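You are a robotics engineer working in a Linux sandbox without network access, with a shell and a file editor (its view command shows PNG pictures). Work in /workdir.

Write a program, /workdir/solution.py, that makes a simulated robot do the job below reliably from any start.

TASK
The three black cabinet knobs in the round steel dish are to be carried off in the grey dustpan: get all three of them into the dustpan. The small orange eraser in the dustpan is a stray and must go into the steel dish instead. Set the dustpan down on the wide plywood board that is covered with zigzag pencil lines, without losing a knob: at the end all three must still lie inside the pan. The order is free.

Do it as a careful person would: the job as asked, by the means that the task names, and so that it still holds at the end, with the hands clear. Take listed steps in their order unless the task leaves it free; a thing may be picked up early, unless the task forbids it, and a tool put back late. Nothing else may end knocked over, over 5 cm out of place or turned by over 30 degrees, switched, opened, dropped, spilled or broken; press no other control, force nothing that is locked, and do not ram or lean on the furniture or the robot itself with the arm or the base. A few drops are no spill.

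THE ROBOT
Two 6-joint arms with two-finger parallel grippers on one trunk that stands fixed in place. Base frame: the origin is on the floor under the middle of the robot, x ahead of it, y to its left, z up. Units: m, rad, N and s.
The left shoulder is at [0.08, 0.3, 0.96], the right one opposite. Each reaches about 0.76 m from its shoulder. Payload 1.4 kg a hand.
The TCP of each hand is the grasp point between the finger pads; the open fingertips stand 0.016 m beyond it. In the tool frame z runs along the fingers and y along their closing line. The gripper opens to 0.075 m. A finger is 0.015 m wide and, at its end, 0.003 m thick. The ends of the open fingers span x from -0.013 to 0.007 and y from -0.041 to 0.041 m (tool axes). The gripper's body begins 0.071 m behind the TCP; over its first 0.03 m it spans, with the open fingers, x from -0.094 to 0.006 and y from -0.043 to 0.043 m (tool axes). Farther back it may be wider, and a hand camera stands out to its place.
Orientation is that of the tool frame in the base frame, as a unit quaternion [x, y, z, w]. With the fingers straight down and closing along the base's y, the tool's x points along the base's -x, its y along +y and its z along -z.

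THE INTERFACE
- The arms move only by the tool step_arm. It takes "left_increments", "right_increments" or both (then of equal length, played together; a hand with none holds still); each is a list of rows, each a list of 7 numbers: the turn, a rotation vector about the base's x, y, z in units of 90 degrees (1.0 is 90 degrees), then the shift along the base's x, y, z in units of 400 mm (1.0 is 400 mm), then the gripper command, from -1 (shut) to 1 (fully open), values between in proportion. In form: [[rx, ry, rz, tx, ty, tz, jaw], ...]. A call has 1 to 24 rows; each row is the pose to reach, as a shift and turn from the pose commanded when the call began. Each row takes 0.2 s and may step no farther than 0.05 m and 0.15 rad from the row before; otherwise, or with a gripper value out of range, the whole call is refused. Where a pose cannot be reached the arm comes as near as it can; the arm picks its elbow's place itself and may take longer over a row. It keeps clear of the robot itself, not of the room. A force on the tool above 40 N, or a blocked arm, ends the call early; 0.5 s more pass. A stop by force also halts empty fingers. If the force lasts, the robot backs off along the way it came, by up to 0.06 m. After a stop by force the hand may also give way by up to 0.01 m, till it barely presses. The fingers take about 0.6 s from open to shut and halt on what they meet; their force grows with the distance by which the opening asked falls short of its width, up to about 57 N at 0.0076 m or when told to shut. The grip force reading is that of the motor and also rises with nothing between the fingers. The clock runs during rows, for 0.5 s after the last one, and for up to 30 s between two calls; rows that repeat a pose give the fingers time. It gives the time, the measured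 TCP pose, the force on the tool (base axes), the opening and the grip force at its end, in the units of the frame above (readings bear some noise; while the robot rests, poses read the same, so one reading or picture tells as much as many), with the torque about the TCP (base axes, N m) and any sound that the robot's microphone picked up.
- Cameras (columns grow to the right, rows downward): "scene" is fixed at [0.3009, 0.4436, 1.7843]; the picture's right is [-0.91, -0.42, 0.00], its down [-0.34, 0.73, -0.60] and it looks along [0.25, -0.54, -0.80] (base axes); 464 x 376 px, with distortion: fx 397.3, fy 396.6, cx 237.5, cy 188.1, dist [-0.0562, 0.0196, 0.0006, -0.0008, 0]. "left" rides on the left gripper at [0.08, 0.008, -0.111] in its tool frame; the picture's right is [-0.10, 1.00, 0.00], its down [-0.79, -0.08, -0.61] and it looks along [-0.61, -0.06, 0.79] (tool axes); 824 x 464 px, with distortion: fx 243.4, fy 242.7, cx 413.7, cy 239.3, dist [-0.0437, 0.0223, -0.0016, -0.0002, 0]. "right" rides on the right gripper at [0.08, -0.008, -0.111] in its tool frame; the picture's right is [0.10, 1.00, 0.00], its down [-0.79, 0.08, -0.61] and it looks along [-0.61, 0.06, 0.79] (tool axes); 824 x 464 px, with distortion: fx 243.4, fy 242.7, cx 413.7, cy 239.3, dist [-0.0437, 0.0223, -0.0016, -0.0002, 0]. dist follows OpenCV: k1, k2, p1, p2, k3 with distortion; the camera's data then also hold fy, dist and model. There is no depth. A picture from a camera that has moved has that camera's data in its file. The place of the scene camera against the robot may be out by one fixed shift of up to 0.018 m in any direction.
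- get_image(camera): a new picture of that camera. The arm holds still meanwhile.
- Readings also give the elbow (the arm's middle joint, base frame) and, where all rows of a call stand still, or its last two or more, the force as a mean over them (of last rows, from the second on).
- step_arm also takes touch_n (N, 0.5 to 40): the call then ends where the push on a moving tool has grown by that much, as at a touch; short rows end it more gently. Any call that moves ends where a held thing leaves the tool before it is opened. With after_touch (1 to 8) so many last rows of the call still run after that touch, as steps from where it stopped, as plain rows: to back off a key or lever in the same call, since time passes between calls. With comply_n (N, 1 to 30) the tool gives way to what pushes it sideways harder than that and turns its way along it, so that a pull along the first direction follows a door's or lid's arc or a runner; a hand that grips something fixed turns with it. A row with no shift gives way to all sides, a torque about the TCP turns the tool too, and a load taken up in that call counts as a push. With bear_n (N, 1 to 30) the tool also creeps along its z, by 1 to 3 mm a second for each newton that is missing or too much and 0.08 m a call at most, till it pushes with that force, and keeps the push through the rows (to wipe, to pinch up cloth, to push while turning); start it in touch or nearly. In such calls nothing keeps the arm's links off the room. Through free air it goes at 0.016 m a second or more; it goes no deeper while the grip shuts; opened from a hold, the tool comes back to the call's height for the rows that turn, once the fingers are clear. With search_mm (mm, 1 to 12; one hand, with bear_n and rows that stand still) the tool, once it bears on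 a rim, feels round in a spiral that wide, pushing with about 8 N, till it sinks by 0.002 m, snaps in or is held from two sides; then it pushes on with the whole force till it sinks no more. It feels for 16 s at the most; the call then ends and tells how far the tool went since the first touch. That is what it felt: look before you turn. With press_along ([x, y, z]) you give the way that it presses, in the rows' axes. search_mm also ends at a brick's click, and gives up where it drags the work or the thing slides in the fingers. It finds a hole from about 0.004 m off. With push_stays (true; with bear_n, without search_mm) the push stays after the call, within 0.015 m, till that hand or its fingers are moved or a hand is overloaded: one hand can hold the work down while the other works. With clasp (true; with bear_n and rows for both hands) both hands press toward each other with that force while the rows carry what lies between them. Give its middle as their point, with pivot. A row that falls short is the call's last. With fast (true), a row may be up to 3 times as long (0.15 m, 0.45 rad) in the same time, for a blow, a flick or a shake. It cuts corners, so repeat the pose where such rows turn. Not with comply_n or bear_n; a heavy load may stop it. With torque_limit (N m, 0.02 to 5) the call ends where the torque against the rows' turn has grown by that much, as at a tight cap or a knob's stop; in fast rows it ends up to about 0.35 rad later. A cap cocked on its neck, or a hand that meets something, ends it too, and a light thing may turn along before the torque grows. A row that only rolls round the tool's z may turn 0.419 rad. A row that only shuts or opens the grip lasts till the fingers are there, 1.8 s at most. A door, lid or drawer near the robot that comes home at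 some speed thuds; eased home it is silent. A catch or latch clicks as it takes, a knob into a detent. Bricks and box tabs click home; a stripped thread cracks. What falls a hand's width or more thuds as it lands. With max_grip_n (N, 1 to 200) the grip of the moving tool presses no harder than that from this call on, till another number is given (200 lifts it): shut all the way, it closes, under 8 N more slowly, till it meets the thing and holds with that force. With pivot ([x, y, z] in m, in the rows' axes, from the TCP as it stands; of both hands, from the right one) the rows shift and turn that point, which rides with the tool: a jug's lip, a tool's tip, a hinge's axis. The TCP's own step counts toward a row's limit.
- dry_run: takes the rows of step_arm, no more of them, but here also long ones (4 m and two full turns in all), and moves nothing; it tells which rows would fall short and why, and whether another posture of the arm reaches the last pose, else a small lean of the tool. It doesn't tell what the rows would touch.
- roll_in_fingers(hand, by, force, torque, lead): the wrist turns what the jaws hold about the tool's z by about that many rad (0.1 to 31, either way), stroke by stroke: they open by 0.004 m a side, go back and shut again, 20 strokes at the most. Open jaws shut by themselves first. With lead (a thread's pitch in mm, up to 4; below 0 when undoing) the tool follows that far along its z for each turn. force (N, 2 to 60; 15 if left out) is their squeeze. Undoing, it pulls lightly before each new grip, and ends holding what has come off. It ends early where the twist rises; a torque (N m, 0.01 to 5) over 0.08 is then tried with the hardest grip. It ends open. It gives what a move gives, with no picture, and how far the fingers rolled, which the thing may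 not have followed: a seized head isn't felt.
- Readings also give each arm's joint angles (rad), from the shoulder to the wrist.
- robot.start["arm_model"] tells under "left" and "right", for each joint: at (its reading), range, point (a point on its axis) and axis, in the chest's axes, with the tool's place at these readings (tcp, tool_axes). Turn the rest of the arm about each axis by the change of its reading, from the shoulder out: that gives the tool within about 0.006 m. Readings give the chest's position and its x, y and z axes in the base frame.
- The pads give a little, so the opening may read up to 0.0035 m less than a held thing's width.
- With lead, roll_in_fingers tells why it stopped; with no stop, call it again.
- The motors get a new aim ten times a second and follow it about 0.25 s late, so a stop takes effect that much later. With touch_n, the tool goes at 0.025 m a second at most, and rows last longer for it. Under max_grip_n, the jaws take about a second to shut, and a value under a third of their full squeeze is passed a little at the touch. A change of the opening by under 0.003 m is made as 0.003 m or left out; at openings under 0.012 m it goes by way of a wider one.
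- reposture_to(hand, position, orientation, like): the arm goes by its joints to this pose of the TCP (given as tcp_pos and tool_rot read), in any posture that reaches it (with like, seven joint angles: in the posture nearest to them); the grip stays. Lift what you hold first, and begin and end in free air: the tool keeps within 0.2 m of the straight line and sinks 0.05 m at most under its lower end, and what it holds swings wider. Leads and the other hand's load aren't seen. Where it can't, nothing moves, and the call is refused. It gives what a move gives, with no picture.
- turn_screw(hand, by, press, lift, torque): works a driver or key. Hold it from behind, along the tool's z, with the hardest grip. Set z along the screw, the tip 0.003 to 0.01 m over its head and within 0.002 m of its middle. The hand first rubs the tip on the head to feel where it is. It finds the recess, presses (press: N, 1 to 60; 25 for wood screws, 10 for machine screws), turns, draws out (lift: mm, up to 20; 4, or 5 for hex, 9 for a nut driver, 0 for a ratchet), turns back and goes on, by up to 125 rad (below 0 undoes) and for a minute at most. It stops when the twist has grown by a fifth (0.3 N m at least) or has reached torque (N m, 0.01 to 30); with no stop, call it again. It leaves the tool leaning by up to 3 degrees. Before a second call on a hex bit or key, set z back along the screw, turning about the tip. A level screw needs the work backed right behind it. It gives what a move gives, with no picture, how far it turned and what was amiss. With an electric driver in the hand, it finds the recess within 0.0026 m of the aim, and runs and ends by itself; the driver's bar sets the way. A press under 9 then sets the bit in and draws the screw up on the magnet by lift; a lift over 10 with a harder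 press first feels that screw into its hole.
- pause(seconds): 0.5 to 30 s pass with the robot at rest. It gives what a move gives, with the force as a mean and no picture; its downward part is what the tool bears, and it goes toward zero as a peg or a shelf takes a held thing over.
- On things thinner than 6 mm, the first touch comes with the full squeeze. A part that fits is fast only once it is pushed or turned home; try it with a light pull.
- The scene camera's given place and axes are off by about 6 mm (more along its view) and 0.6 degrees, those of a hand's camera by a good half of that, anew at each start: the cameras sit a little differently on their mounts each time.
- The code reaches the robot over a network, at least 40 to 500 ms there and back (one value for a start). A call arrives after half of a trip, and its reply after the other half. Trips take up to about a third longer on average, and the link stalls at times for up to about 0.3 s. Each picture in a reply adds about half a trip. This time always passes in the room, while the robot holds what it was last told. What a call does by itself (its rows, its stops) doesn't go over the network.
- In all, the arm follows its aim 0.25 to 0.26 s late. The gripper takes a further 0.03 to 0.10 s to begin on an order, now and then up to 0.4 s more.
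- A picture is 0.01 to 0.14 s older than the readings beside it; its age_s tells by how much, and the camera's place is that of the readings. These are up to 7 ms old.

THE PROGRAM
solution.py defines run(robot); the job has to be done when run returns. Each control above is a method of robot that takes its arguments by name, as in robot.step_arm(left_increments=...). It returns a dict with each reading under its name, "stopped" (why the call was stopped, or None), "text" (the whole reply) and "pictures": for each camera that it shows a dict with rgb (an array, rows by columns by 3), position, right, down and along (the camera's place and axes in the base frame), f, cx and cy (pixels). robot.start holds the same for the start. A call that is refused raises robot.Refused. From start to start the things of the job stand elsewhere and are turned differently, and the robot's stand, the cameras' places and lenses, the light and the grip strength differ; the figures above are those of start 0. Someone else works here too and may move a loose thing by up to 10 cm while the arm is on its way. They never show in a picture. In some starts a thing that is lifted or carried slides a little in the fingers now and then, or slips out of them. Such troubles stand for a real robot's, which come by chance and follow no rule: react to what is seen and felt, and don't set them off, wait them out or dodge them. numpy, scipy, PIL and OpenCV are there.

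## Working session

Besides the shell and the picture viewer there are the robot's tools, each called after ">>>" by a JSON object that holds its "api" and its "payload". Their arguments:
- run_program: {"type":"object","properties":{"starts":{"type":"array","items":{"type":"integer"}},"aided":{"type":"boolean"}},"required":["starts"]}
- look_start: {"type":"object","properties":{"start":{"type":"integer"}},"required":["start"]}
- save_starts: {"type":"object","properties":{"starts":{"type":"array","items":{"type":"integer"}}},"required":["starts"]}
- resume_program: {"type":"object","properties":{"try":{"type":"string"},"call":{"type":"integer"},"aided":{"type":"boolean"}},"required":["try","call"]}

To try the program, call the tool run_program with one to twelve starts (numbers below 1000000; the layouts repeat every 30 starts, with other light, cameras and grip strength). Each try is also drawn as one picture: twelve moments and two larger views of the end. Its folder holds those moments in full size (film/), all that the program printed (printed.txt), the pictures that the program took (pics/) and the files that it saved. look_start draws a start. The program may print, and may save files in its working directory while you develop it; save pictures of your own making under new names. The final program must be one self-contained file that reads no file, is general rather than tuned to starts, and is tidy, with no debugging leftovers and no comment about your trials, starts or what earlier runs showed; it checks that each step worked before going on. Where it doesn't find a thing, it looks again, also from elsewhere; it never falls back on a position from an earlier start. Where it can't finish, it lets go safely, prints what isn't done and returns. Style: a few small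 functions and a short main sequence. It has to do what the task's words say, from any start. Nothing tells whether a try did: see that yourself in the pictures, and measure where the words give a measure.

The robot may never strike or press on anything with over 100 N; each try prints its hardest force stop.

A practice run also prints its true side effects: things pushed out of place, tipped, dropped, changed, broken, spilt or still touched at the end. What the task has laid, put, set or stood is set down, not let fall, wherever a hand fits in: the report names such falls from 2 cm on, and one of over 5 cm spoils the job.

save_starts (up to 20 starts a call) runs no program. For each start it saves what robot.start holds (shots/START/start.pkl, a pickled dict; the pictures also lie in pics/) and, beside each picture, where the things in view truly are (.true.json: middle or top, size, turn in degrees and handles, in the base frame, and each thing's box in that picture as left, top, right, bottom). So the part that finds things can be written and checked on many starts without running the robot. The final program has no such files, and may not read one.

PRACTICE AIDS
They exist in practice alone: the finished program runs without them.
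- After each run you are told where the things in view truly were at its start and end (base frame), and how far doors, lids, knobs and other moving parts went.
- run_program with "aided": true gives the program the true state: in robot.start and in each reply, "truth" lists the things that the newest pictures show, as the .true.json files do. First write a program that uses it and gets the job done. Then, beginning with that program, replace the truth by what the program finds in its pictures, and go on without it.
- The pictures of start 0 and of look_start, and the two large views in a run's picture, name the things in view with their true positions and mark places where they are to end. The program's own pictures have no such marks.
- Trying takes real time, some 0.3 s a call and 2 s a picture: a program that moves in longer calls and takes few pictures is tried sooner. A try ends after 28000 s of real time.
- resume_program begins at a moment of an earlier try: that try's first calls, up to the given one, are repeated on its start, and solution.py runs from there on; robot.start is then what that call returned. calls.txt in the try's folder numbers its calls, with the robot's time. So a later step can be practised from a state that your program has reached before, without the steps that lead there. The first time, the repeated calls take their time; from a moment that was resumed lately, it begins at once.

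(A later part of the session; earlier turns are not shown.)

>>> {"api": "run_program", "payload": {"starts": [12,15,19,21,23,26], "aided": true}}

```text
start 12: the program ran to its end; ended at 401 s after 318 calls; force stops 0; side effects: none; picture: runs/017_start12/film.png
truly, at the start (base frame, m): cabinet knob middle [0.54, 0.265, 0.926], turned 0.0 degrees; dustpan middle [0.598, 0.03, 0.932], turned -180.0 degrees; cabinet knob middle [0.54, 0.215, 0.926], turned 0.0 degrees; eraser middle [0.6, 0.1, 0.909], turned 0.0 degrees; steel parts dish middle [0.565, 0.24, 0.921], turned 0.0 degrees; cabinet knob middle [0.59, 0.24, 0.926], turned 0.0 degrees; dustpan top [0.56, 0.03, 0.905], turned -180.0 degrees; penciled shelf panel middle [0.58, -0.299, 0.909], turned -86.0 degrees; second nail middle [0.798, -0.134, 0.958], slid to 0.0 (shut 0.0, open 0.026)
truly, at the end (base frame, m): cabinet knob middle [0.59, -0.307, 0.934], turned -9.0 degrees; dustpan middle [0.602, -0.311, 0.95], turned 162.0 degrees; cabinet knob middle [0.583, 0.039, 0.912], turned 165.0 degrees; eraser middle [0.596, 0.237, 0.92], turned -10.0 degrees; steel parts dish middle [0.605, 0.256, 0.921], turned 2.0 degrees; cabinet knob middle [0.543, -0.29, 0.934], turned -42.0 degrees; dustpan top [0.566, -0.299, 0.923], turned 162.0 degrees; penciled shelf panel middle [0.58, -0.299, 0.909], turned -86.0 degrees; vise jaw middle [0.526, 0.75, 0.961], slid to 0.05 (shut 0.0, open 0.08); first cleat screw middle [0.825, 0.273, 0.945], slid to 0.0 (shut 0.0, open 0.024)
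truly, parts that move: second nail slides from 0 (shut) to 26 (open) mm: 0 at the start, 0 to 0 on the way, 0 at the end; second cleat screw slides from 0 (shut) to 24 (open) mm: 0 at the start, 0 to 0 on the way, 0 at the end; first cleat screw slides from 0 (shut) to 24 (open) mm: 0 at the start, 0 to 0 on the way, 0 at the end; first nail slides from 0 (shut) to 26 (open) mm: 0 at the start, 0 to 0 on the way, 0 at the end; cordless drill chuck turns from 0 (shut) to 360 (open) degrees: 0 at the start, 0 to 0 on the way, 0 at the end; vise jaw slides from 0 (shut) to 80 (open) mm: 50 at the start, 50 to 50 on the way, 50 at the end; vise handle turns from 0 (shut) to 360 (open) degrees: -0 at the start, -0 to -0 on the way, -0 at the end
TEST DROP -0.048 [([-29, 29, 26], 0), ([-73, -41, 12], 108), ([21, 4, 26], 0)]
Not done: only 2 of 3 knobs are seen in the dustpan and 1 of 1 eraser in the dish
calls 318 real 591s lost 1 picks 6 backs 1 searches 5 far 1

start 15: the program ran to its end; ended at 410 s after 329 calls; force stops 0; side effects: none; picture: runs/017_start15/film.png
truly, at the start (base frame, m): cabinet knob middle [0.54, 0.215, 0.926], turned 0.0 degrees; dustpan middle [0.598, -0.02, 0.932], turned -180.0 degrees; cabinet knob middle [0.54, 0.165, 0.926], turned 0.0 degrees; eraser middle [0.6, 0.05, 0.909], turned 0.0 degrees; steel parts dish middle [0.565, 0.19, 0.921], turned 0.0 degrees; cabinet knob middle [0.59, 0.19, 0.926], turned 0.0 degrees; dustpan top [0.56, -0.02, 0.905], turned -180.0 degrees; penciled shelf panel middle [0.684, -0.413, 0.909], turned 2.0 degrees; vise handle middle [0.417, 0.7, 0.946], turned to -0.0 degrees (shut 0.0, open 360.0); second nail middle [0.798, -0.184, 0.958], slid to 0.0 (shut 0.0, open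 0.026); vise jaw middle [0.526, 0.7, 0.961], slid to 0.05 (shut 0.0, open 0.08); first cleat screw middle [0.825, 0.223, 0.945], slid to 0.0 (shut 0.0, open 0.024); trim strip middle [0.795, -0.124, 0.941], turned -87.0 degrees; cleat middle [0.819, 0.153, 0.927], turned -95.0 degrees; pine batten middle [0.807, -0.12, 0.919], turned -94.0 degrees
truly, at the end (base frame, m): cabinet knob middle [0.683, -0.418, 0.934], turned -6.0 degrees; dustpan middle [0.706, -0.424, 0.95], turned 162.0 degrees; cabinet knob middle [0.592, 0.053, 0.912], turned -111.0 degrees; eraser middle [0.563, 0.191, 0.92], turned -12.0 degrees; steel parts dish middle [0.557, 0.194, 0.921], turned -2.0 degrees; cabinet knob middle [0.625, -0.418, 0.935], turned -45.0 degrees; dustpan top [0.67, -0.412, 0.923], turned 162.0 degrees; penciled shelf panel middle [0.684, -0.413, 0.909], turned 2.0 degrees; vise handle middle [0.417, 0.7, 0.946], turned to -0.0 degrees (shut 0.0, open 360.0); vise jaw middle [0.526, 0.7, 0.961], slid to 0.05 (shut 0.0, open 0.08); cordless drill chuck middle [0.848, 0.46, 1.102], turned to 0.0 degrees (shut 0.0, open 360.0)
truly, parts that move: vise handle turns from 0 (shut) to 360 (open) degrees: -0 at the start, -0 to -0 on the way, -0 at the end; second nail slides from 0 (shut) to 26 (open) mm: 0 at the start, 0 to 0 on the way, 0 at the end; vise jaw slides from 0 (shut) to 80 (open) mm: 50 at the start, 50 to 50 on the way, 50 at the end; first cleat screw slides from 0 (shut) to 24 (open) mm: 0 at the start, 0 to 0 on the way, 0 at the end; second cleat screw slides from 0 (shut) to 24 (open) mm: 0 at the start, 0 to 0 on the way, 0 at the end; first nail slides from 0 (shut) to 26 (open) mm: 0 at the start, 0 to 0 on the way, 0 at the end; cordless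 drill chuck turns from 0 (shut) to 360 (open) degrees: 0 at the start, 0 to 0 on the way, 0 at the end; cordless drill trigger slides from 0 (shut) to 8 (open) mm: -0 at the start, -0 to -0 on the way, -0 at the end
TEST DROP 0.05 [([-24, 30, 26], 0), ([85, -65, 12], 108), ([26, 5, 26], 0)]
Not done: only 2 of 3 knobs are seen in the dustpan and 1 of 1 eraser in the dish
calls 329 real 592s lost 0 picks 5 backs 0 searches 4 far 4

start 19: the program ran to its end; ended at 268 s after 284 calls; force stops 0; side effects: none; picture: runs/017_start19/film.png
truly, at the start (base frame, m): cabinet knob middle [0.54, 0.315, 0.926], turned 0.0 degrees; dustpan middle [0.598, 0.08, 0.932], turned -180.0 degrees; cabinet knob middle [0.54, 0.265, 0.926], turned 0.0 degrees; eraser middle [0.6, 0.15, 0.909], turned 0.0 degrees; steel parts dish middle [0.565, 0.29, 0.921], turned 0.0 degrees; cabinet knob middle [0.59, 0.29, 0.926], turned 0.0 degrees; dustpan top [0.56, 0.08, 0.905], turned -180.0 degrees; penciled shelf panel middle [0.575, -0.259, 0.909], turned -82.0 degrees; cleat middle [0.819, 0.253, 0.927], turned -95.0 degrees; first cleat screw middle [0.825, 0.323, 0.945], slid to 0.0 (shut 0.0, open 0.024); second cleat screw middle [0.812, 0.184, 0.945], slid to 0.0 (shut 0.0, open 0.024); shelf end middle [0.844, 0.26, 0.909], turned -84.0 degrees
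truly, at the end (base frame, m): cabinet knob middle [0.591, -0.269, 0.934], turned 3.0 degrees; dustpan middle [0.595, -0.271, 0.95], turned 162.0 degrees; cabinet knob middle [0.612, -0.223, 0.934], turned -99.0 degrees; eraser middle [0.549, 0.295, 0.92], turned -3.0 degrees; steel parts dish middle [0.543, 0.298, 0.921], turned -2.0 degrees; cabinet knob middle [0.545, -0.256, 0.934], turned -40.0 degrees; dustpan top [0.559, -0.259, 0.923], turned 162.0 degrees; penciled shelf panel middle [0.575, -0.259, 0.909], turned -82.0 degrees; second nail middle [0.798, -0.084, 0.958], slid to 0.0 (shut 0.0, open 0.026); trim strip middle [0.795, -0.024, 0.941], turned -87.0 degrees; first cleat screw middle [0.825, 0.323, 0.945], slid to 0.0 (shut 0.0, open 0.024)
truly, parts that move: first cleat screw slides from 0 (shut) to 24 (open) mm: 0 at the start, 0 to 0 on the way, 0 at the end; second cleat screw slides from 0 (shut) to 24 (open) mm: 0 at the start, 0 to 0 on the way, 0 at the end; first nail slides from 0 (shut) to 26 (open) mm: 0 at the start, 0 to 0 on the way, 0 at the end; second nail slides from 0 (shut) to 26 (open) mm: 0 at the start, 0 to 0 on the way, 0 at the end; cordless drill chuck turns from 0 (shut) to 360 (open) degrees: 0 at the start, 0 to 0 on the way, 0 at the end
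TEST DROP 0.065 [([-31, 22, 26], 0), ([71, -72, 12], 0), ([19, -2, 26], 0)]
calls 284 real 413s lost 0 picks 6 backs 0 searches 4 far 1

start 21: the program ran to its end; ended at 251 s after 252 calls; force stops 0; side effects: knob was dropped, not set down; cabinet knob was let fall 7 cm into its place; picture: runs/017_start21/film.png
truly, at the start (base frame, m): cabinet knob middle [0.59, 0.315, 0.926], turned 0.0 degrees; dustpan middle [0.648, 0.08, 0.932], turned -180.0 degrees; cabinet knob middle [0.59, 0.265, 0.926], turned 0.0 degrees; eraser middle [0.65, 0.15, 0.909], turned 0.0 degrees; steel parts dish middle [0.615, 0.29, 0.921], turned 0.0 degrees; cabinet knob middle [0.64, 0.29, 0.926], turned 0.0 degrees; dustpan top [0.61, 0.08, 0.905], turned -180.0 degrees; penciled shelf panel middle [0.669, -0.257, 0.909], turned -94.0 degrees
truly, at the end (base frame, m): cabinet knob middle [0.635, -0.253, 0.934], turned -8.0 degrees; dustpan middle [0.691, -0.272, 0.95], turned 163.0 degrees; cabinet knob middle [0.593, -0.212, 0.935], turned 25.0 degrees; eraser middle [0.616, 0.289, 0.92], turned 3.0 degrees; steel parts dish middle [0.617, 0.289, 0.921], turned 3.0 degrees; cabinet knob middle [0.606, -0.304, 0.934], turned -42.0 degrees; dustpan top [0.655, -0.261, 0.923], turned 163.0 degrees; penciled shelf panel middle [0.669, -0.257, 0.909], turned -94.0 degrees
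truly, parts that move: second cleat screw slides from 0 (shut) to 24 (open) mm: 0 at the start, 0 to 0 on the way, 0 at the end; first nail slides from 0 (shut) to 26 (open) mm: 0 at the start, 0 to 0 on the way, 0 at the end; second nail slides from 0 (shut) to 26 (open) mm: 0 at the start, 0 to 0 on the way, 0 at the end; cordless drill chuck turns from 0 (shut) to 360 (open) degrees: 0 at the start, 0 to 0 on the way, 0 at the end; first cleat screw slides from 0 (shut) to 24 (open) mm: 0 at the start, 0 to 0 on the way, 0 at the end
TEST DROP -0.048 [([-31, 25, 26], 0), ([-58, -63, 12], 0), ([19, 0, 26], 0)]
The knob slipped out of the fingers.
calls 252 real 394s lost 0 picks 6 backs 0 searches 4 far 1

start 23: the program ran to its end; ended at 270 s after 265 calls; force stops 0; side effects: none; picture: runs/017_start23/film.png
truly, at the start (base frame, m): cabinet knob middle [0.54, 0.265, 0.926], turned 0.0 degrees; dustpan middle [0.598, 0.03, 0.932], turned -180.0 degrees; cabinet knob middle [0.54, 0.215, 0.926], turned 0.0 degrees; eraser middle [0.6, 0.1, 0.909], turned 0.0 degrees; steel parts dish middle [0.565, 0.24, 0.921], turned 0.0 degrees; cabinet knob middle [0.59, 0.24, 0.926], turned 0.0 degrees; dustpan top [0.56, 0.03, 0.905], turned -180.0 degrees; penciled shelf panel middle [0.657, -0.358, 0.909], turned -13.0 degrees; second nail middle [0.798, -0.134, 0.958], slid to 0.0 (shut 0.0, open 0.026)
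truly, at the end (base frame, m): cabinet knob middle [0.655, -0.355, 0.934], turned -47.0 degrees; dustpan middle [0.678, -0.371, 0.95], turned 163.0 degrees; cabinet knob middle [0.603, 0.172, 0.912], turned -77.0 degrees; eraser middle [0.568, 0.237, 0.92], turned -7.0 degrees; steel parts dish middle [0.565, 0.24, 0.921], turned 0.0 degrees; cabinet knob middle [0.609, -0.354, 0.934], turned -41.0 degrees; dustpan top [0.642, -0.36, 0.923], turned 163.0 degrees; penciled shelf panel middle [0.657, -0.358, 0.909], turned -13.0 degrees; vise jaw middle [0.526, 0.75, 0.961], slid to 0.05 (shut 0.0, open 0.08)
truly, parts that move: second nail slides from 0 (shut) to 26 (open) mm: 0 at the start, 0 to 0 on the way, 0 at the end; second cleat screw slides from 0 (shut) to 24 (open) mm: 0 at the start, 0 to 0 on the way, 0 at the end; first cleat screw slides from 0 (shut) to 24 (open) mm: 0 at the start, 0 to 0 on the way, 0 at the end; first nail slides from 0 (shut) to 26 (open) mm: 0 at the start, 0 to 0 on the way, 0 at the end; cordless drill chuck turns from 0 (shut) to 360 (open) degrees: 0 at the start, 0 to 0 on the way, 0 at the end; vise jaw slides from 0 (shut) to 80 (open) mm: 50 at the start, 50 to 50 on the way, 50 at the end; vise handle turns from 0 (shut) to 360 (open) degrees: -0 at the start, -0 to -0 on the way, -0 at the end; cordless drill trigger slides from 0 (shut) to 8 (open) mm: -0 at the start, -0 to -0 on the way, -0 at the end
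TEST DROP 0.05 [([-26, 28, 26], 0), ([49, -68, 46], 54), ([24, 3, 26], 0)]
Not done: only 2 of 3 knobs are seen in the dustpan and 1 of 1 eraser in the dish
calls 265 real 422s lost 0 picks 4 backs 0 searches 4 far 20

start 26: the program ran to its end; ended at 345 s after 297 calls; force stops 0; side effects: none; picture: runs/017_start26/film.png
truly, at the start (base frame, m): cabinet knob middle [0.54, 0.265, 0.926], turned 0.0 degrees; dustpan middle [0.598, 0.03, 0.932], turned -180.0 degrees; cabinet knob middle [0.54, 0.215, 0.926], turned 0.0 degrees; eraser middle [0.6, 0.1, 0.909], turned 0.0 degrees; steel parts dish middle [0.565, 0.24, 0.921], turned 0.0 degrees; cabinet knob middle [0.59, 0.24, 0.926], turned 0.0 degrees; dustpan top [0.56, 0.03, 0.905], turned -180.0 degrees; penciled shelf panel middle [0.57, -0.277, 0.909], turned 80.0 degrees
truly, at the end (base frame, m): cabinet knob middle [0.603, 0.173, 0.912], turned 19.0 degrees; dustpan middle [0.589, -0.289, 0.95], turned 162.0 degrees; cabinet knob middle [0.587, -0.278, 0.934], turned -86.0 degrees; eraser middle [0.571, 0.239, 0.92], turned -7.0 degrees; steel parts dish middle [0.565, 0.242, 0.921], turned 3.0 degrees; cabinet knob middle [0.547, -0.31, 0.934], turned -43.0 degrees; dustpan top [0.553, -0.278, 0.923], turned 162.0 degrees; penciled shelf panel middle [0.57, -0.279, 0.909], turned 80.0 degrees; vise handle middle [0.417, 0.75, 0.946], turned to -0.0 degrees (shut 0.0, open 360.0); vise jaw middle [0.526, 0.75, 0.961], slid to 0.05 (shut 0.0, open 0.08)
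truly, parts that move: second cleat screw slides from 0 (shut) to 24 (open) mm: 0 at the start, 0 to 0 on the way, 0 at the end; first cleat screw slides from 0 (shut) to 24 (open) mm: 0 at the start, 0 to 0 on the way, 0 at the end; second nail slides from 0 (shut) to 26 (open) mm: 0 at the start, 0 to 0 on the way, 0 at the end; first nail slides from 0 (shut) to 26 (open) mm: 0 at the start, 0 to 0 on the way, 0 at the end; cordless drill chuck turns from 0 (shut) to 360 (open) degrees: 0 at the start, 0 to 0 on the way, 0 at the end; vise jaw slides from 0 (shut) to 80 (open) mm: 50 at the start, 50 to 50 on the way, 50 at the end; vise handle turns from 0 (shut) to 360 (open) degrees: -0 at the start, -0 to -0 on the way, -0 at the end; cordless drill trigger slides from 0 (shut) to 8 (open) mm: -0 at the start, -0 to -0 on the way, -0 at the end
TEST DROP 0.05 [([35, -65, 12], 0), ([-27, -23, 26], 0), ([22, 5, 26], 0)]
The pan slipped out of the fingers.
The pan slipped out of the fingers.
Not done: only 2 of 3 knobs are seen in the dustpan and 1 of 1 eraser in the dish
calls 297 real 533s lost 0 picks 4 backs 0 searches 5 far 10
```

```bash
cd /workdir; wc -l dev/final.py; sed -n 1,420p dev/final.py
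```

```text
991 dev/final.py
"""Puts the knobs into the dustpan and the eraser into the dish, then sets the dustpan on the pencilled board.

The left arm sorts the small parts; the right arm carries the pan by its side wall. Each arm sees through its
own hand camera: fitting the outlines of pan, dish and board gives their poses and the arm's own error.
A pose is (x, y, z, turn about x, turn about y, yaw); the place of a small part is (x, y, z, yaw, tilt).
"""
from collections import Counter, namedtuple

import cv2
import numpy as np
from scipy.spatial.distance import cdist
from scipy.spatial.transform import Rotation as Rot

BENCH = 0.9                     # height of the bench top
UP = np.array([0, 0, 1.0])
TIP = np.array([0, 0, 0.012])   # the middle between the fingertips, in the tool frame
OPEN = 0.075
REACH = 0.492                   # from shoulder to wrist, with the elbow still bent
WEDGED = 7                      # a grip that costs more leaves the fingers no room
ROW = {'pan': 1, 'dish': 2, 'board': 3}
FLOOR = {'board': 0.018, 'dish': 0.014, 'pan': 0.0035}
HOME = {'knob': 'pan', 'eraser': 'dish'}
COUNT = {'knob': 3, 'eraser': 1}
RELAY = np.array([0.585, 0, BENCH, 0, 0, 0])    # a spot that both arms reach
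WALL_GRIPS = np.array([(x, -0.12, 0.028) for x in (0.02, 0.045, 0)])    # on the pan's right wall, in its frame
LOOKOUTS = {'left': [(.44, .22, 1.09, -.14), (.47, .1, 1.06, -.3), (.46, .33, 1.07, -.3), (.4, .2, 1.13, 0)],
            'right': [(.44, -.2, 1.09, .14), (.45, -.36, 1.09, 0), (.47, -.1, 1.06, .3), (.4, -.28, 1.13, -.15)]}
RANDOM = np.random.default_rng(0)

Part = namedtuple('Part', 'name place score')
Grip = namedtuple('Grip', 'slant offset opening width')
Load = namedtuple('Load', 'name height tilt origin')
PLAIN_GRIP = Grip(0, 0.007 * UP, OPEN, OPEN)


class Unfinished(Exception):
    """A part of the job could not be done."""


# ---------------------------------------------------------------- shapes

def grid(*axes):
    return np.stack(np.meshgrid(*axes, indexing='ij'), -1).reshape(-1, len(axes))


def circle(radius, z, n):
    angles = np.arange(n) * 2 * np.pi / n
    return np.c_[radius * np.cos(angles), radius * np.sin(angles), np.full(n, z)]


def arc(radius, z):
    return circle(radius, z, 36)[np.arange(-7, 8)]


def box(x, y, z):
    return [(x, y, z), (-x, y, z), (-x, -y, z), (x, -y, z)]


def along(corners, n):
    """n points on each side of a chain of corners."""
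    return np.concatenate([np.linspace(a, b, n + 2)[1:-1] for a, b in zip(corners, corners[1:])])


def rim(x, y, z, n):
    return along(box(x, y, z) + [(x, y, z)], n)


def pan_rim(x, y, n):
    half = [(-.07, y, .016), (.03, y, .047), (x, y, .047)]
    return along(half + [(x, 0, .047)] + [(a, -b, c) for a, b, c in half[::-1]], n)


def mirrored(rows):
    return rows + [np.multiply(row, [1, -1, 1]) for row in rows]


def loop(points, facing=0):
    return [(a, b, facing * np.cross(np.subtract(b, a), UP)) for a, b in zip(points, np.roll(points, -1, 0))]


def wire(segments, gap=0.008):
    """An outline: rows of (point, direction, side from which it shows) along the segments."""
    rows = []
    for a, b, side in segments:
        run = np.subtract(b, a)
        length = np.linalg.norm(run)
        n = max(1, round(length / gap))
        rows += [[a + run * (k + 0.5) / n, run / length, side] for k in range(n)]
    return np.array(rows, float)


def finger(opening, side):
    """The outline of one finger in the tool frame."""
    y = opening / 2
    outer = [(.005, y + .003, .011), (.005, y + .006, -.006), (.005, y + .0205, -.043)]
    inner = [(.003, y, .0163), (-.006, y, .0168), (-.028, y, -.013)]
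    return wire([(*np.multiply(line[k:k + 2], [1, side, 1]), ANY) for line in (outer, inner) for k in (0, 1)], 0.003)


def fingers(opening):
    return np.concatenate([finger(opening, 1), finger(opening, -1)])


ANY = (0, 0, 0)
CAMERA_CASE = grid([.1], np.linspace(-.03, .03, 9), [-.1, -.115, -.13])
OUTLINES = {
    'pan': wire(mirrored([
        ((-.1335, 0, .001), (-.1335, .121, .001), ANY), ((-.094, 0, .0158), (-.094, .119, .0158), ANY),
        ((.083, 0, .0473), (.083, .121, .0473), ANY), ((.08, 0, .003), (.08, .119, .003), (-1, 0, 0)),
        ((-.0843, .121, .0119), (.03, .121, .0473), ANY), ((.03, .121, .0473), (.083, .121, .0473), ANY),
        ((0, .119, .003), (.08, .119, .003), (0, -1, -.15)), ((.08, .119, .003), (.08, .119, .047), (-.05, -1, 0))])),
    'dish': wire(loop(circle(.0735, .041, 48))),
    'board': wire(loop(box(.15, .1, .018)) + loop(box(.15, .1, 0), 1), 0.012),
}
# The tops of things that the fingers must keep off; walls are made thick on the side away from the fingers.
BODIES = {
    'in pan': np.concatenate([pan_rim(.08 + out, .119 + out, 30) for out in (0, .005, .01, .015)]),
    'by pan': np.concatenate([pan_rim(.083 - out, .122 - out, 30) for out in (0, .005, .01, .015, .02)]),
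    'in dish': np.concatenate([circle(r, min(.042, 2 * r - .104), 90) for r in np.arange(.061, .09, .004)]),
    'by dish': np.concatenate([circle(r, .042, 90) for r in np.arange(.051, .076, .004)]),
    'knob': np.r_[circle(.015, .009, 24), circle(.009, .025, 14), circle(.003, .025, 4)],
    'tipped knob': np.r_[circle(.017, .02, 24), circle(.01, .03, 14), circle(.003, .03, 4)],
    'eraser': grid(np.linspace(-.038, .038, 17), np.linspace(-.011, .011, 5), [.012]),
}
# A cue is (map, points, other points, step): the map is higher by about that step at the first points.
CUES = {
    'pan': [('pale', pan_rim(.065, .105, 3), pan_rim(.11, .138, 3), .3),
            ('dark', along([(-.112, -.12, .008), (-.112, .12, .008)], 8),
             along([(-.07, -.12, .003), (-.07, .12, .003)], 8), .3)],
    'dish': [('pale', arc(.069, .028), arc(.095, .041), .2), ('pale', arc(.069, .028), arc(.05, .014), .2),
             ('lined', circle(.072, .041, 24), circle(.09, .041, 24), .04)],
    'board': [('pale', rim(.138, .088, .018, 7), rim(.17, .12, .009, 7), .08),
              ('lined', grid(np.linspace(-.11, .11, 9), [-.035, .035], [.018]),
               grid(np.linspace(-.11, .11, 9), [-.082, .082], [.018]), .015)],
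    'knob': [('dark', circle(.005, .0125, 8), circle(.025, .01, 8), .8)],
    'eraser': [('orange', circle(.003, .012, 8), circle(.035, .01, 8), .35)],
}
YAWS = {'pan': np.arange(-.75, .8, .15), 'dish': [0], 'board': np.arange(0, np.pi, .13)}
# (yaw, tilt) of a part; a knob may stand, stand on its flange, lean or lie on its side.
POSTURES = {'knob': np.r_[[(0, 0), (0, np.pi)], grid(np.arange(12) * np.pi / 6, [1.05, 1.88])],
            'eraser': grid(np.arange(-1.55, 1.55, .1), [0])}
# A knob's head, stem and flange as ellipsoids: offset along its axis, radius, half length.
KNOB = np.array([(-.0085, .0148, .0066), (.004, .0055, .009), (.0115, .0087, .001)])
# The top edge of a container's walls, and the factors that give their foot.
WALLS = {'pan': (np.r_[pan_rim(.081, .12, 10), along([(-.094, -.13, .016), (-.094, .13, .016)], 12)], [1, 1, 0]),
         'dish': (circle(.0735, .041, 40), [.82, .82, 0])}


def rotation(pose):
    return Rot.from_rotvec([pose[3], pose[4], 0]) * Rot.from_rotvec([0, 0, pose[5]])


def at(pose, points):
    return pose[:3] + rotation(pose).apply(points)


def local(pose, points):
    return (points[..., :3] - pose[:3]) @ rotation(pose).as_matrix()


def placed(outline, pose):
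    world = outline @ rotation(pose).as_matrix().T
    world[:, 0] += pose[:3]
    return world


def spread(points, places):
    """The points of a shape at each of many places."""
    c, s = np.cos(places[:, 3:4]), np.sin(places[:, 3:4])
    x, y, z = points.T
    return np.stack([c * x - s * y, s * x + c * y, z + 0 * c], -1) + places[:, None, :3]


def towards(yaw, length=1.0):
    return length * np.array([np.cos(yaw), np.sin(yaw), 0])


def unit(vectors):
    return vectors / (np.linalg.norm(vectors, axis=-1, keepdims=True) + 1e-12)


def knob_silhouette(places, eye):
    """For a knob at each of many places, pairs of points inside and outside its silhouette, and which count."""
    yaw, tilt = places[:, 3], places[:, 4]
    axis = np.c_[np.cos(yaw) * np.sin(tilt), np.sin(yaw) * np.sin(tilt), np.cos(tilt)]
    middle = places[:, :3] + 0.0125 * UP
    across = unit(np.cross(axis, middle - eye))
    plane = np.stack([across, unit(np.cross(middle - eye, across))], 1)
    shown = (axis * plane[:, 1]).sum(1, keepdims=True)
    offset, radius, half = KNOB.T
    centres = np.stack([0 * offset * shown, offset * shown], -1)
    sizes = np.stack([radius + 0 * shown, np.sqrt(radius ** 2 + (half ** 2 - radius ** 2) * shown ** 2)], -1)
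    piece = np.repeat([0, 1, 2], [18, 2, 10])
    ring = np.r_[circle(1, 0, 18), circle(1, 0, 2), circle(1, 0, 10)][:, :2]
    edge, normal = centres[:, piece] + ring * sizes[:, piece], unit(ring / sizes[:, piece])
    inside, outside = edge - 0.0016 * normal, edge + 0.0021 * normal
    free = np.linalg.norm((outside[:, :, None] - centres[:, None]) / (sizes[:, None] + 0.0013), axis=3).min(2) > 1
    return middle[:, None] + inside @ plane, middle[:, None] + outside @ plane, free


def eraser_sleeve(places, eye):
    """The same for the eraser's orange sleeve, which sits 1 cm off its middle and gives its place."""
    return spread(rim(.016, .008, .01, 4), places), spread(rim(.029, .018, .009, 4), places), True


# For each small part: the map and step that mark it, its shape, and the least score that counts as a sighting.
MARKS = {'knob': ('black', .8, knob_silhouette, .52), 'eraser': ('orange', .35, eraser_sleeve, .63)}


# ---------------------------------------------------------------- seeing

def sample(image, uv):
    flat = uv.reshape(-1, uv.shape[-2], 2).astype(np.float32)
    chunks = [cv2.remap(image, flat[k:k + 30000], None, cv2.INTER_LINEAR, borderMode=cv2.BORDER_REPLICATE)
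              for k in range(0, len(flat), 30000)]
    return np.concatenate(chunks).reshape(uv.shape[:-1] + image.shape[2:])


class View:
    """A hand camera's picture, with a camera pose that can be corrected."""

    def __init__(self, picture):
        self.picture = picture
        self.log = np.log(cv2.GaussianBlur(picture['rgb'].astype(np.float32), (0, 0), 0.7) + 15)
        self.clear = np.zeros(self.log.shape[:2], np.float32)
        self.clear[3:290, 3:-3] = 1
        self.range = np.full_like(self.clear, 9)
        red, green, blue = np.moveaxis(self.log, 2, 0)
        grey = self.log.mean(2)
        lines = np.minimum(cv2.morphologyEx(grey, cv2.MORPH_BLACKHAT, np.ones((5, 5))), 0.15)
        self.maps = {'dark': -grey, 'black': blue - 2 * red, 'pale': cv2.GaussianBlur(blue - red, (0, 0), 1.2),
                     'lined': cv2.GaussianBlur(lines, (0, 0), 2), 'orange': np.minimum(red - green, green - blue)}
        self.aim(np.zeros(6))

    def aim(self, error):
        p = self.picture
        self.eye = p['position'] + error[:3]
        self.axes = rotation(error).as_matrix() @ np.array([p['right'], p['down'], p['along']]).T

    def project(self, points):
        p = self.picture
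        c = (points - self.eye) @ self.axes
        depth = np.maximum(c[..., 2], 1e-4)
        x, y = c[..., 0] / depth, c[..., 1] / depth
        k1, k2, p1, p2, k3 = p['dist']
        r = np.minimum(x * x + y * y, 5)
        gain = 1 + r * (k1 + r * (k2 + r * k3))
        return np.stack([p['f'] * (x * gain + 2 * p1 * x * y + p2 * (r + 2 * x * x)) + p['cx'],
                         p['fy'] * (y * gain + 2 * p2 * x * y + p1 * (r + 2 * y * y)) + p['cy']], -1)

    def hide(self, points):
        hull = cv2.convexHull(np.clip(self.project(points), -2000, 2000).astype(np.int32))
        cv2.fillConvexPoly(self.clear, hull, 0)
        cv2.polylines(self.clear, [hull], True, 0, 6)

    def distance(self, points):
        return np.linalg.norm((points - self.eye)[..., :2], axis=-1)

    def screen(self, panels):
        """Notes for each pixel how far the camera sees before an upright panel blocks it."""
        self.range[:] = 9
        for panel in sorted(panels, key=lambda panel: -self.distance(panel[0])):
            corners = self.project(panel).round().astype(np.int32)
            if abs(corners).max() < 1500:
                cv2.fillConvexPoly(self.range, corners, self.distance(panel[0]))
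                cv2.polylines(self.range, [corners], True, self.distance(panel[0]), 2)

    def trace(self, outline):
        """The pixels of a placed outline, its normals there, and which of its points can be seen."""
        points = outline[:, 0]
        uv = self.project(points)
        run = self.project(points + 1e-3 * outline[:, 1]) - uv
        normal = run[:, ::-1] * [1, -1] / (np.linalg.norm(run, axis=1, keepdims=True) + 1e-9)
        facing = ((self.eye - points) * outline[:, 2]).sum(1) >= 0
        return uv, normal, facing & (sample(self.clear, uv) > 0.9)

    def contrast(self, uv, across, ahead):
        jump = sum(sample(self.log, uv + across + k * ahead) - sample(self.log, uv - across + k * ahead)
                   for k in (-1.5, 0, 1.5)) / 3
        return jump.mean(2) ** 2 + (2.5 * (jump[..., 0] - jump[..., 2])) ** 2

    def edges(self, outline, reach):
        """For each point of a placed outline the best edge within reach, with a weight."""
        uv, normal, seen = self.trace(outline)
        span = np.maximum(2, reach * self.picture['f'] / np.linalg.norm(outline[:, 0] - self.eye, axis=1))
        steps = np.linspace(-1, 1, 2 * int(np.median(span) * 2) + 1)
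        across, ahead = normal[:, None], normal[:, None, ::-1] * [1, -1]
        tried = uv[:, None] + (span[:, None] * steps)[..., None] * across
        sharp, rough = self.contrast(tried, across, ahead), self.contrast(tried, ahead, across)
        weight = np.maximum(sharp - rough, 0) / (sharp + 0.05 ** 2) * (sample(self.clear, tried) > 0.9)
        best = np.arange(len(uv)), (sharp ** 0.15 * weight * (1 - 0.4 * steps ** 2)).argmax(1)
        return tried[best], normal, seen * weight[best], seen, span

    def votes(self, kind, step, these, those, valid=True, unseen=0.0):
        """For rows of point pairs, how far a map is higher by the step at the first points, up to 1."""
        layers = np.dstack([self.maps[kind], self.clear, self.range])
        high, low = (sample(layers, self.project(points)) for points in (these, those))
        _, clear, reach = np.moveaxis(np.minimum(high, low), 2, 0)
        seen = valid & (clear > 0.9) & (reach > self.distance(these) - 0.004)
        return np.where(seen, np.clip((high - low)[..., 0] / step, -0.3, 1), unseen).mean(1)

    def likeness(self, name, places):
        """How well a thing at each of many places agrees with its cues."""
        return np.mean([self.votes(kind, step, spread(these, places), spread(those, places))
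                        for kind, these, those, step in CUES[name]], 0)


def fit(view, outlines, prior, cov, reaches, guess):
    """Adjusts the camera's error (row 0) and the poses (further rows) until the outlines lie on edges.

    Returns the new rows, their covariance and, for each outline, the share of it that found an edge.
    """
    state, stiffness = guess.copy(), np.linalg.inv(cov)
    for reach in reaches:
        view.aim(state[0])
        found = {k: view.edges(placed(outline, state[k]), reach) for k, outline in outlines.items()}
        for _ in range(3):
            view.aim(state[0])
            info, pull, quality = stiffness.copy(), stiffness @ (prior - state).ravel(), {}
            for k, (edge, normal, weight, seen, span) in found.items():
                points = at(state[k], outlines[k][:, 0])
                uv = view.project(points)
                miss = ((edge - uv) * normal).sum(1)
                slope = ((view.project(points + 1e-4 * np.eye(3)[:, None]) - uv) * normal).sum(2).T / 1e-4
                rows = np.zeros((len(uv), *state.shape))
                rows[:, 0] = -np.c_[slope, np.cross(points - view.eye, slope)]
                rows[:, k] = np.c_[slope, np.cross(points - state[k, :3], slope)]
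                rows = rows.reshape(len(uv), -1)
                trust = weight / (1 + (2.5 * miss / span) ** 2) ** 2 / 4
                info += rows.T @ (rows * trust[:, None])
                pull += rows.T @ (trust * miss)
                quality[k] = (weight * (abs(miss) < 0.7 * span)).sum() / max(1, seen.sum())
            state += np.linalg.solve(info, pull).reshape(state.shape)
    view.aim(state[0])
    return state, np.linalg.inv(info), quality


def peaks(places, scores, count, turn=0.0):
    """The indices of the best places that lie well apart."""
    best, scores = [], scores.copy()
    for _ in range(count):
        best.append(scores.argmax())
        gap = (places - places[best[-1]])[:, :4] * [1, 1, 0, turn]
        scores[np.linalg.norm(gap, axis=1) < 0.024] = -9
    return best


class Tracker:
    """A Kalman filter over one hand camera's error, the poses of pan, dish and board, and the error's mean."""

    def __init__(self):
        self.state = np.zeros((5, 6))
        self.cov = np.diag(np.tile([.005, .005, .005, .05, .05, .05], 5) ** 2)
        self.known, self.seen, self.lost = set(), set(), set()
        self.last = np.full(6, 9.0)
        self.pan_lifted = self.pan_held = False

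    def __getitem__(self, name):
        return self.state[ROW[name]]

    def loosened(self, name, pose, shift):
        """State and covariance with one thing started afresh near a pose."""
        state, cov, rows = self.state.copy(), self.cov.copy(), slice(6 * ROW[name], 6 * ROW[name] + 6)
        height, tilt = (.012, .04) if name == 'pan' and self.pan_lifted else (1e-4, 1e-4)
        state[ROW[name]], cov[rows], cov[:, rows] = pose, 0, 0
        cov[rows, rows] = np.diag(np.square([shift, shift, height, tilt, tilt, 6 * shift]))
        return state, cov

    def unsettle(self, shift):
        """Allows for pan, dish and board having been pushed by about this much."""
        self.cov = self.cov + np.diag(np.r_[[0] * 6, [shift, shift, 0, 0, 0, 5 * shift] * 3, [0] * 6] ** 2)

    def in_sight(self, view, name, pose):
        """The points of a thing's outline that the picture should show."""
        outline = placed(OUTLINES[name], pose)
        seen = view.trace(outline)[2]
        if name == 'board' and 'pan' in self.known:
            rays = view.eye + np.linspace(0.1, 1, 19)[:, None, None] * (outline[:, 0] - view.eye)
            seen &= ~(abs(local(self['pan'], rays) - [-.025, 0, .022]) < [.112, .126, .028]).all(2).any(0)
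        return OUTLINES[name][seen]

    def drift(self, view):
        """The farther the hand has moved, the more the camera's error falls back to scatter about its mean."""
        now = np.r_[view.picture['position'], 0.6 * view.picture['along']]
        kept, self.last = 0.98 * np.exp(-np.linalg.norm(now - self.last) / 0.3), now
        change = np.eye(30)
        change[:6, :6], change[:6, 24:] = kept * np.eye(6), (1 - kept) * np.eye(6)
        scatter = np.sqrt(1 - kept ** 2) * np.array([.004, .004, .004, .02, .02, .02])
        self.state = (change @ self.state.ravel()).reshape(5, 6)
        self.cov = change @ self.cov @ change.T + np.diag(np.r_[scatter, [0] * 24] ** 2)
        self.unsettle(0.001)
        view.aim(self.state[0])

    def best_fit(self, view, outlines):
        """Fits from one random guess after another, until the best result is a good one."""
        best, top = None, -1
        for k, guess in enumerate(RANDOM.multivariate_normal(self.state.ravel(), self.cov, 60).reshape(-1, 5, 6)):
            reaches = [.02, .015, .01, .006, .004, .002, .002][2 * (k % 2):]
            result = fit(view, outlines, self.state, self.cov, reaches, guess if k > 1 else self.state)
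            score = sum(quality * len(outlines[row]) for row, quality in result[2].items())
            best, top = (result, score) if score > top else (best, top)
            if k >= 9 and min(best[2].values()) > 0.85:
                break
        return best

    def follow(self, view):
        """Takes in a new picture; things in sight are then `seen` where they were, `lost` or in doubt."""
        self.drift(view)
        names = sorted(self.known - ({'pan'} if self.pan_held else set()))
        outlines = {name: self.in_sight(view, name, self[name]) for name in names}
        self.seen, self.lost = {name for name in names if len(outlines[name]) >= 14}, set()
        while self.seen:
            state, cov, quality = self.best_fit(view, {ROW[name]: outlines[name] for name in sorted(self.seen)})
            worst = min(sorted(self.seen), key=lambda name: quality[ROW[name]])
            if quality[ROW[worst]] > 0.77:
                self.state, self.cov = state, cov
                break
            self.seen.remove(worst)
            if quality[ROW[worst]] < 0.66:
                self.lost.add(worst)
```

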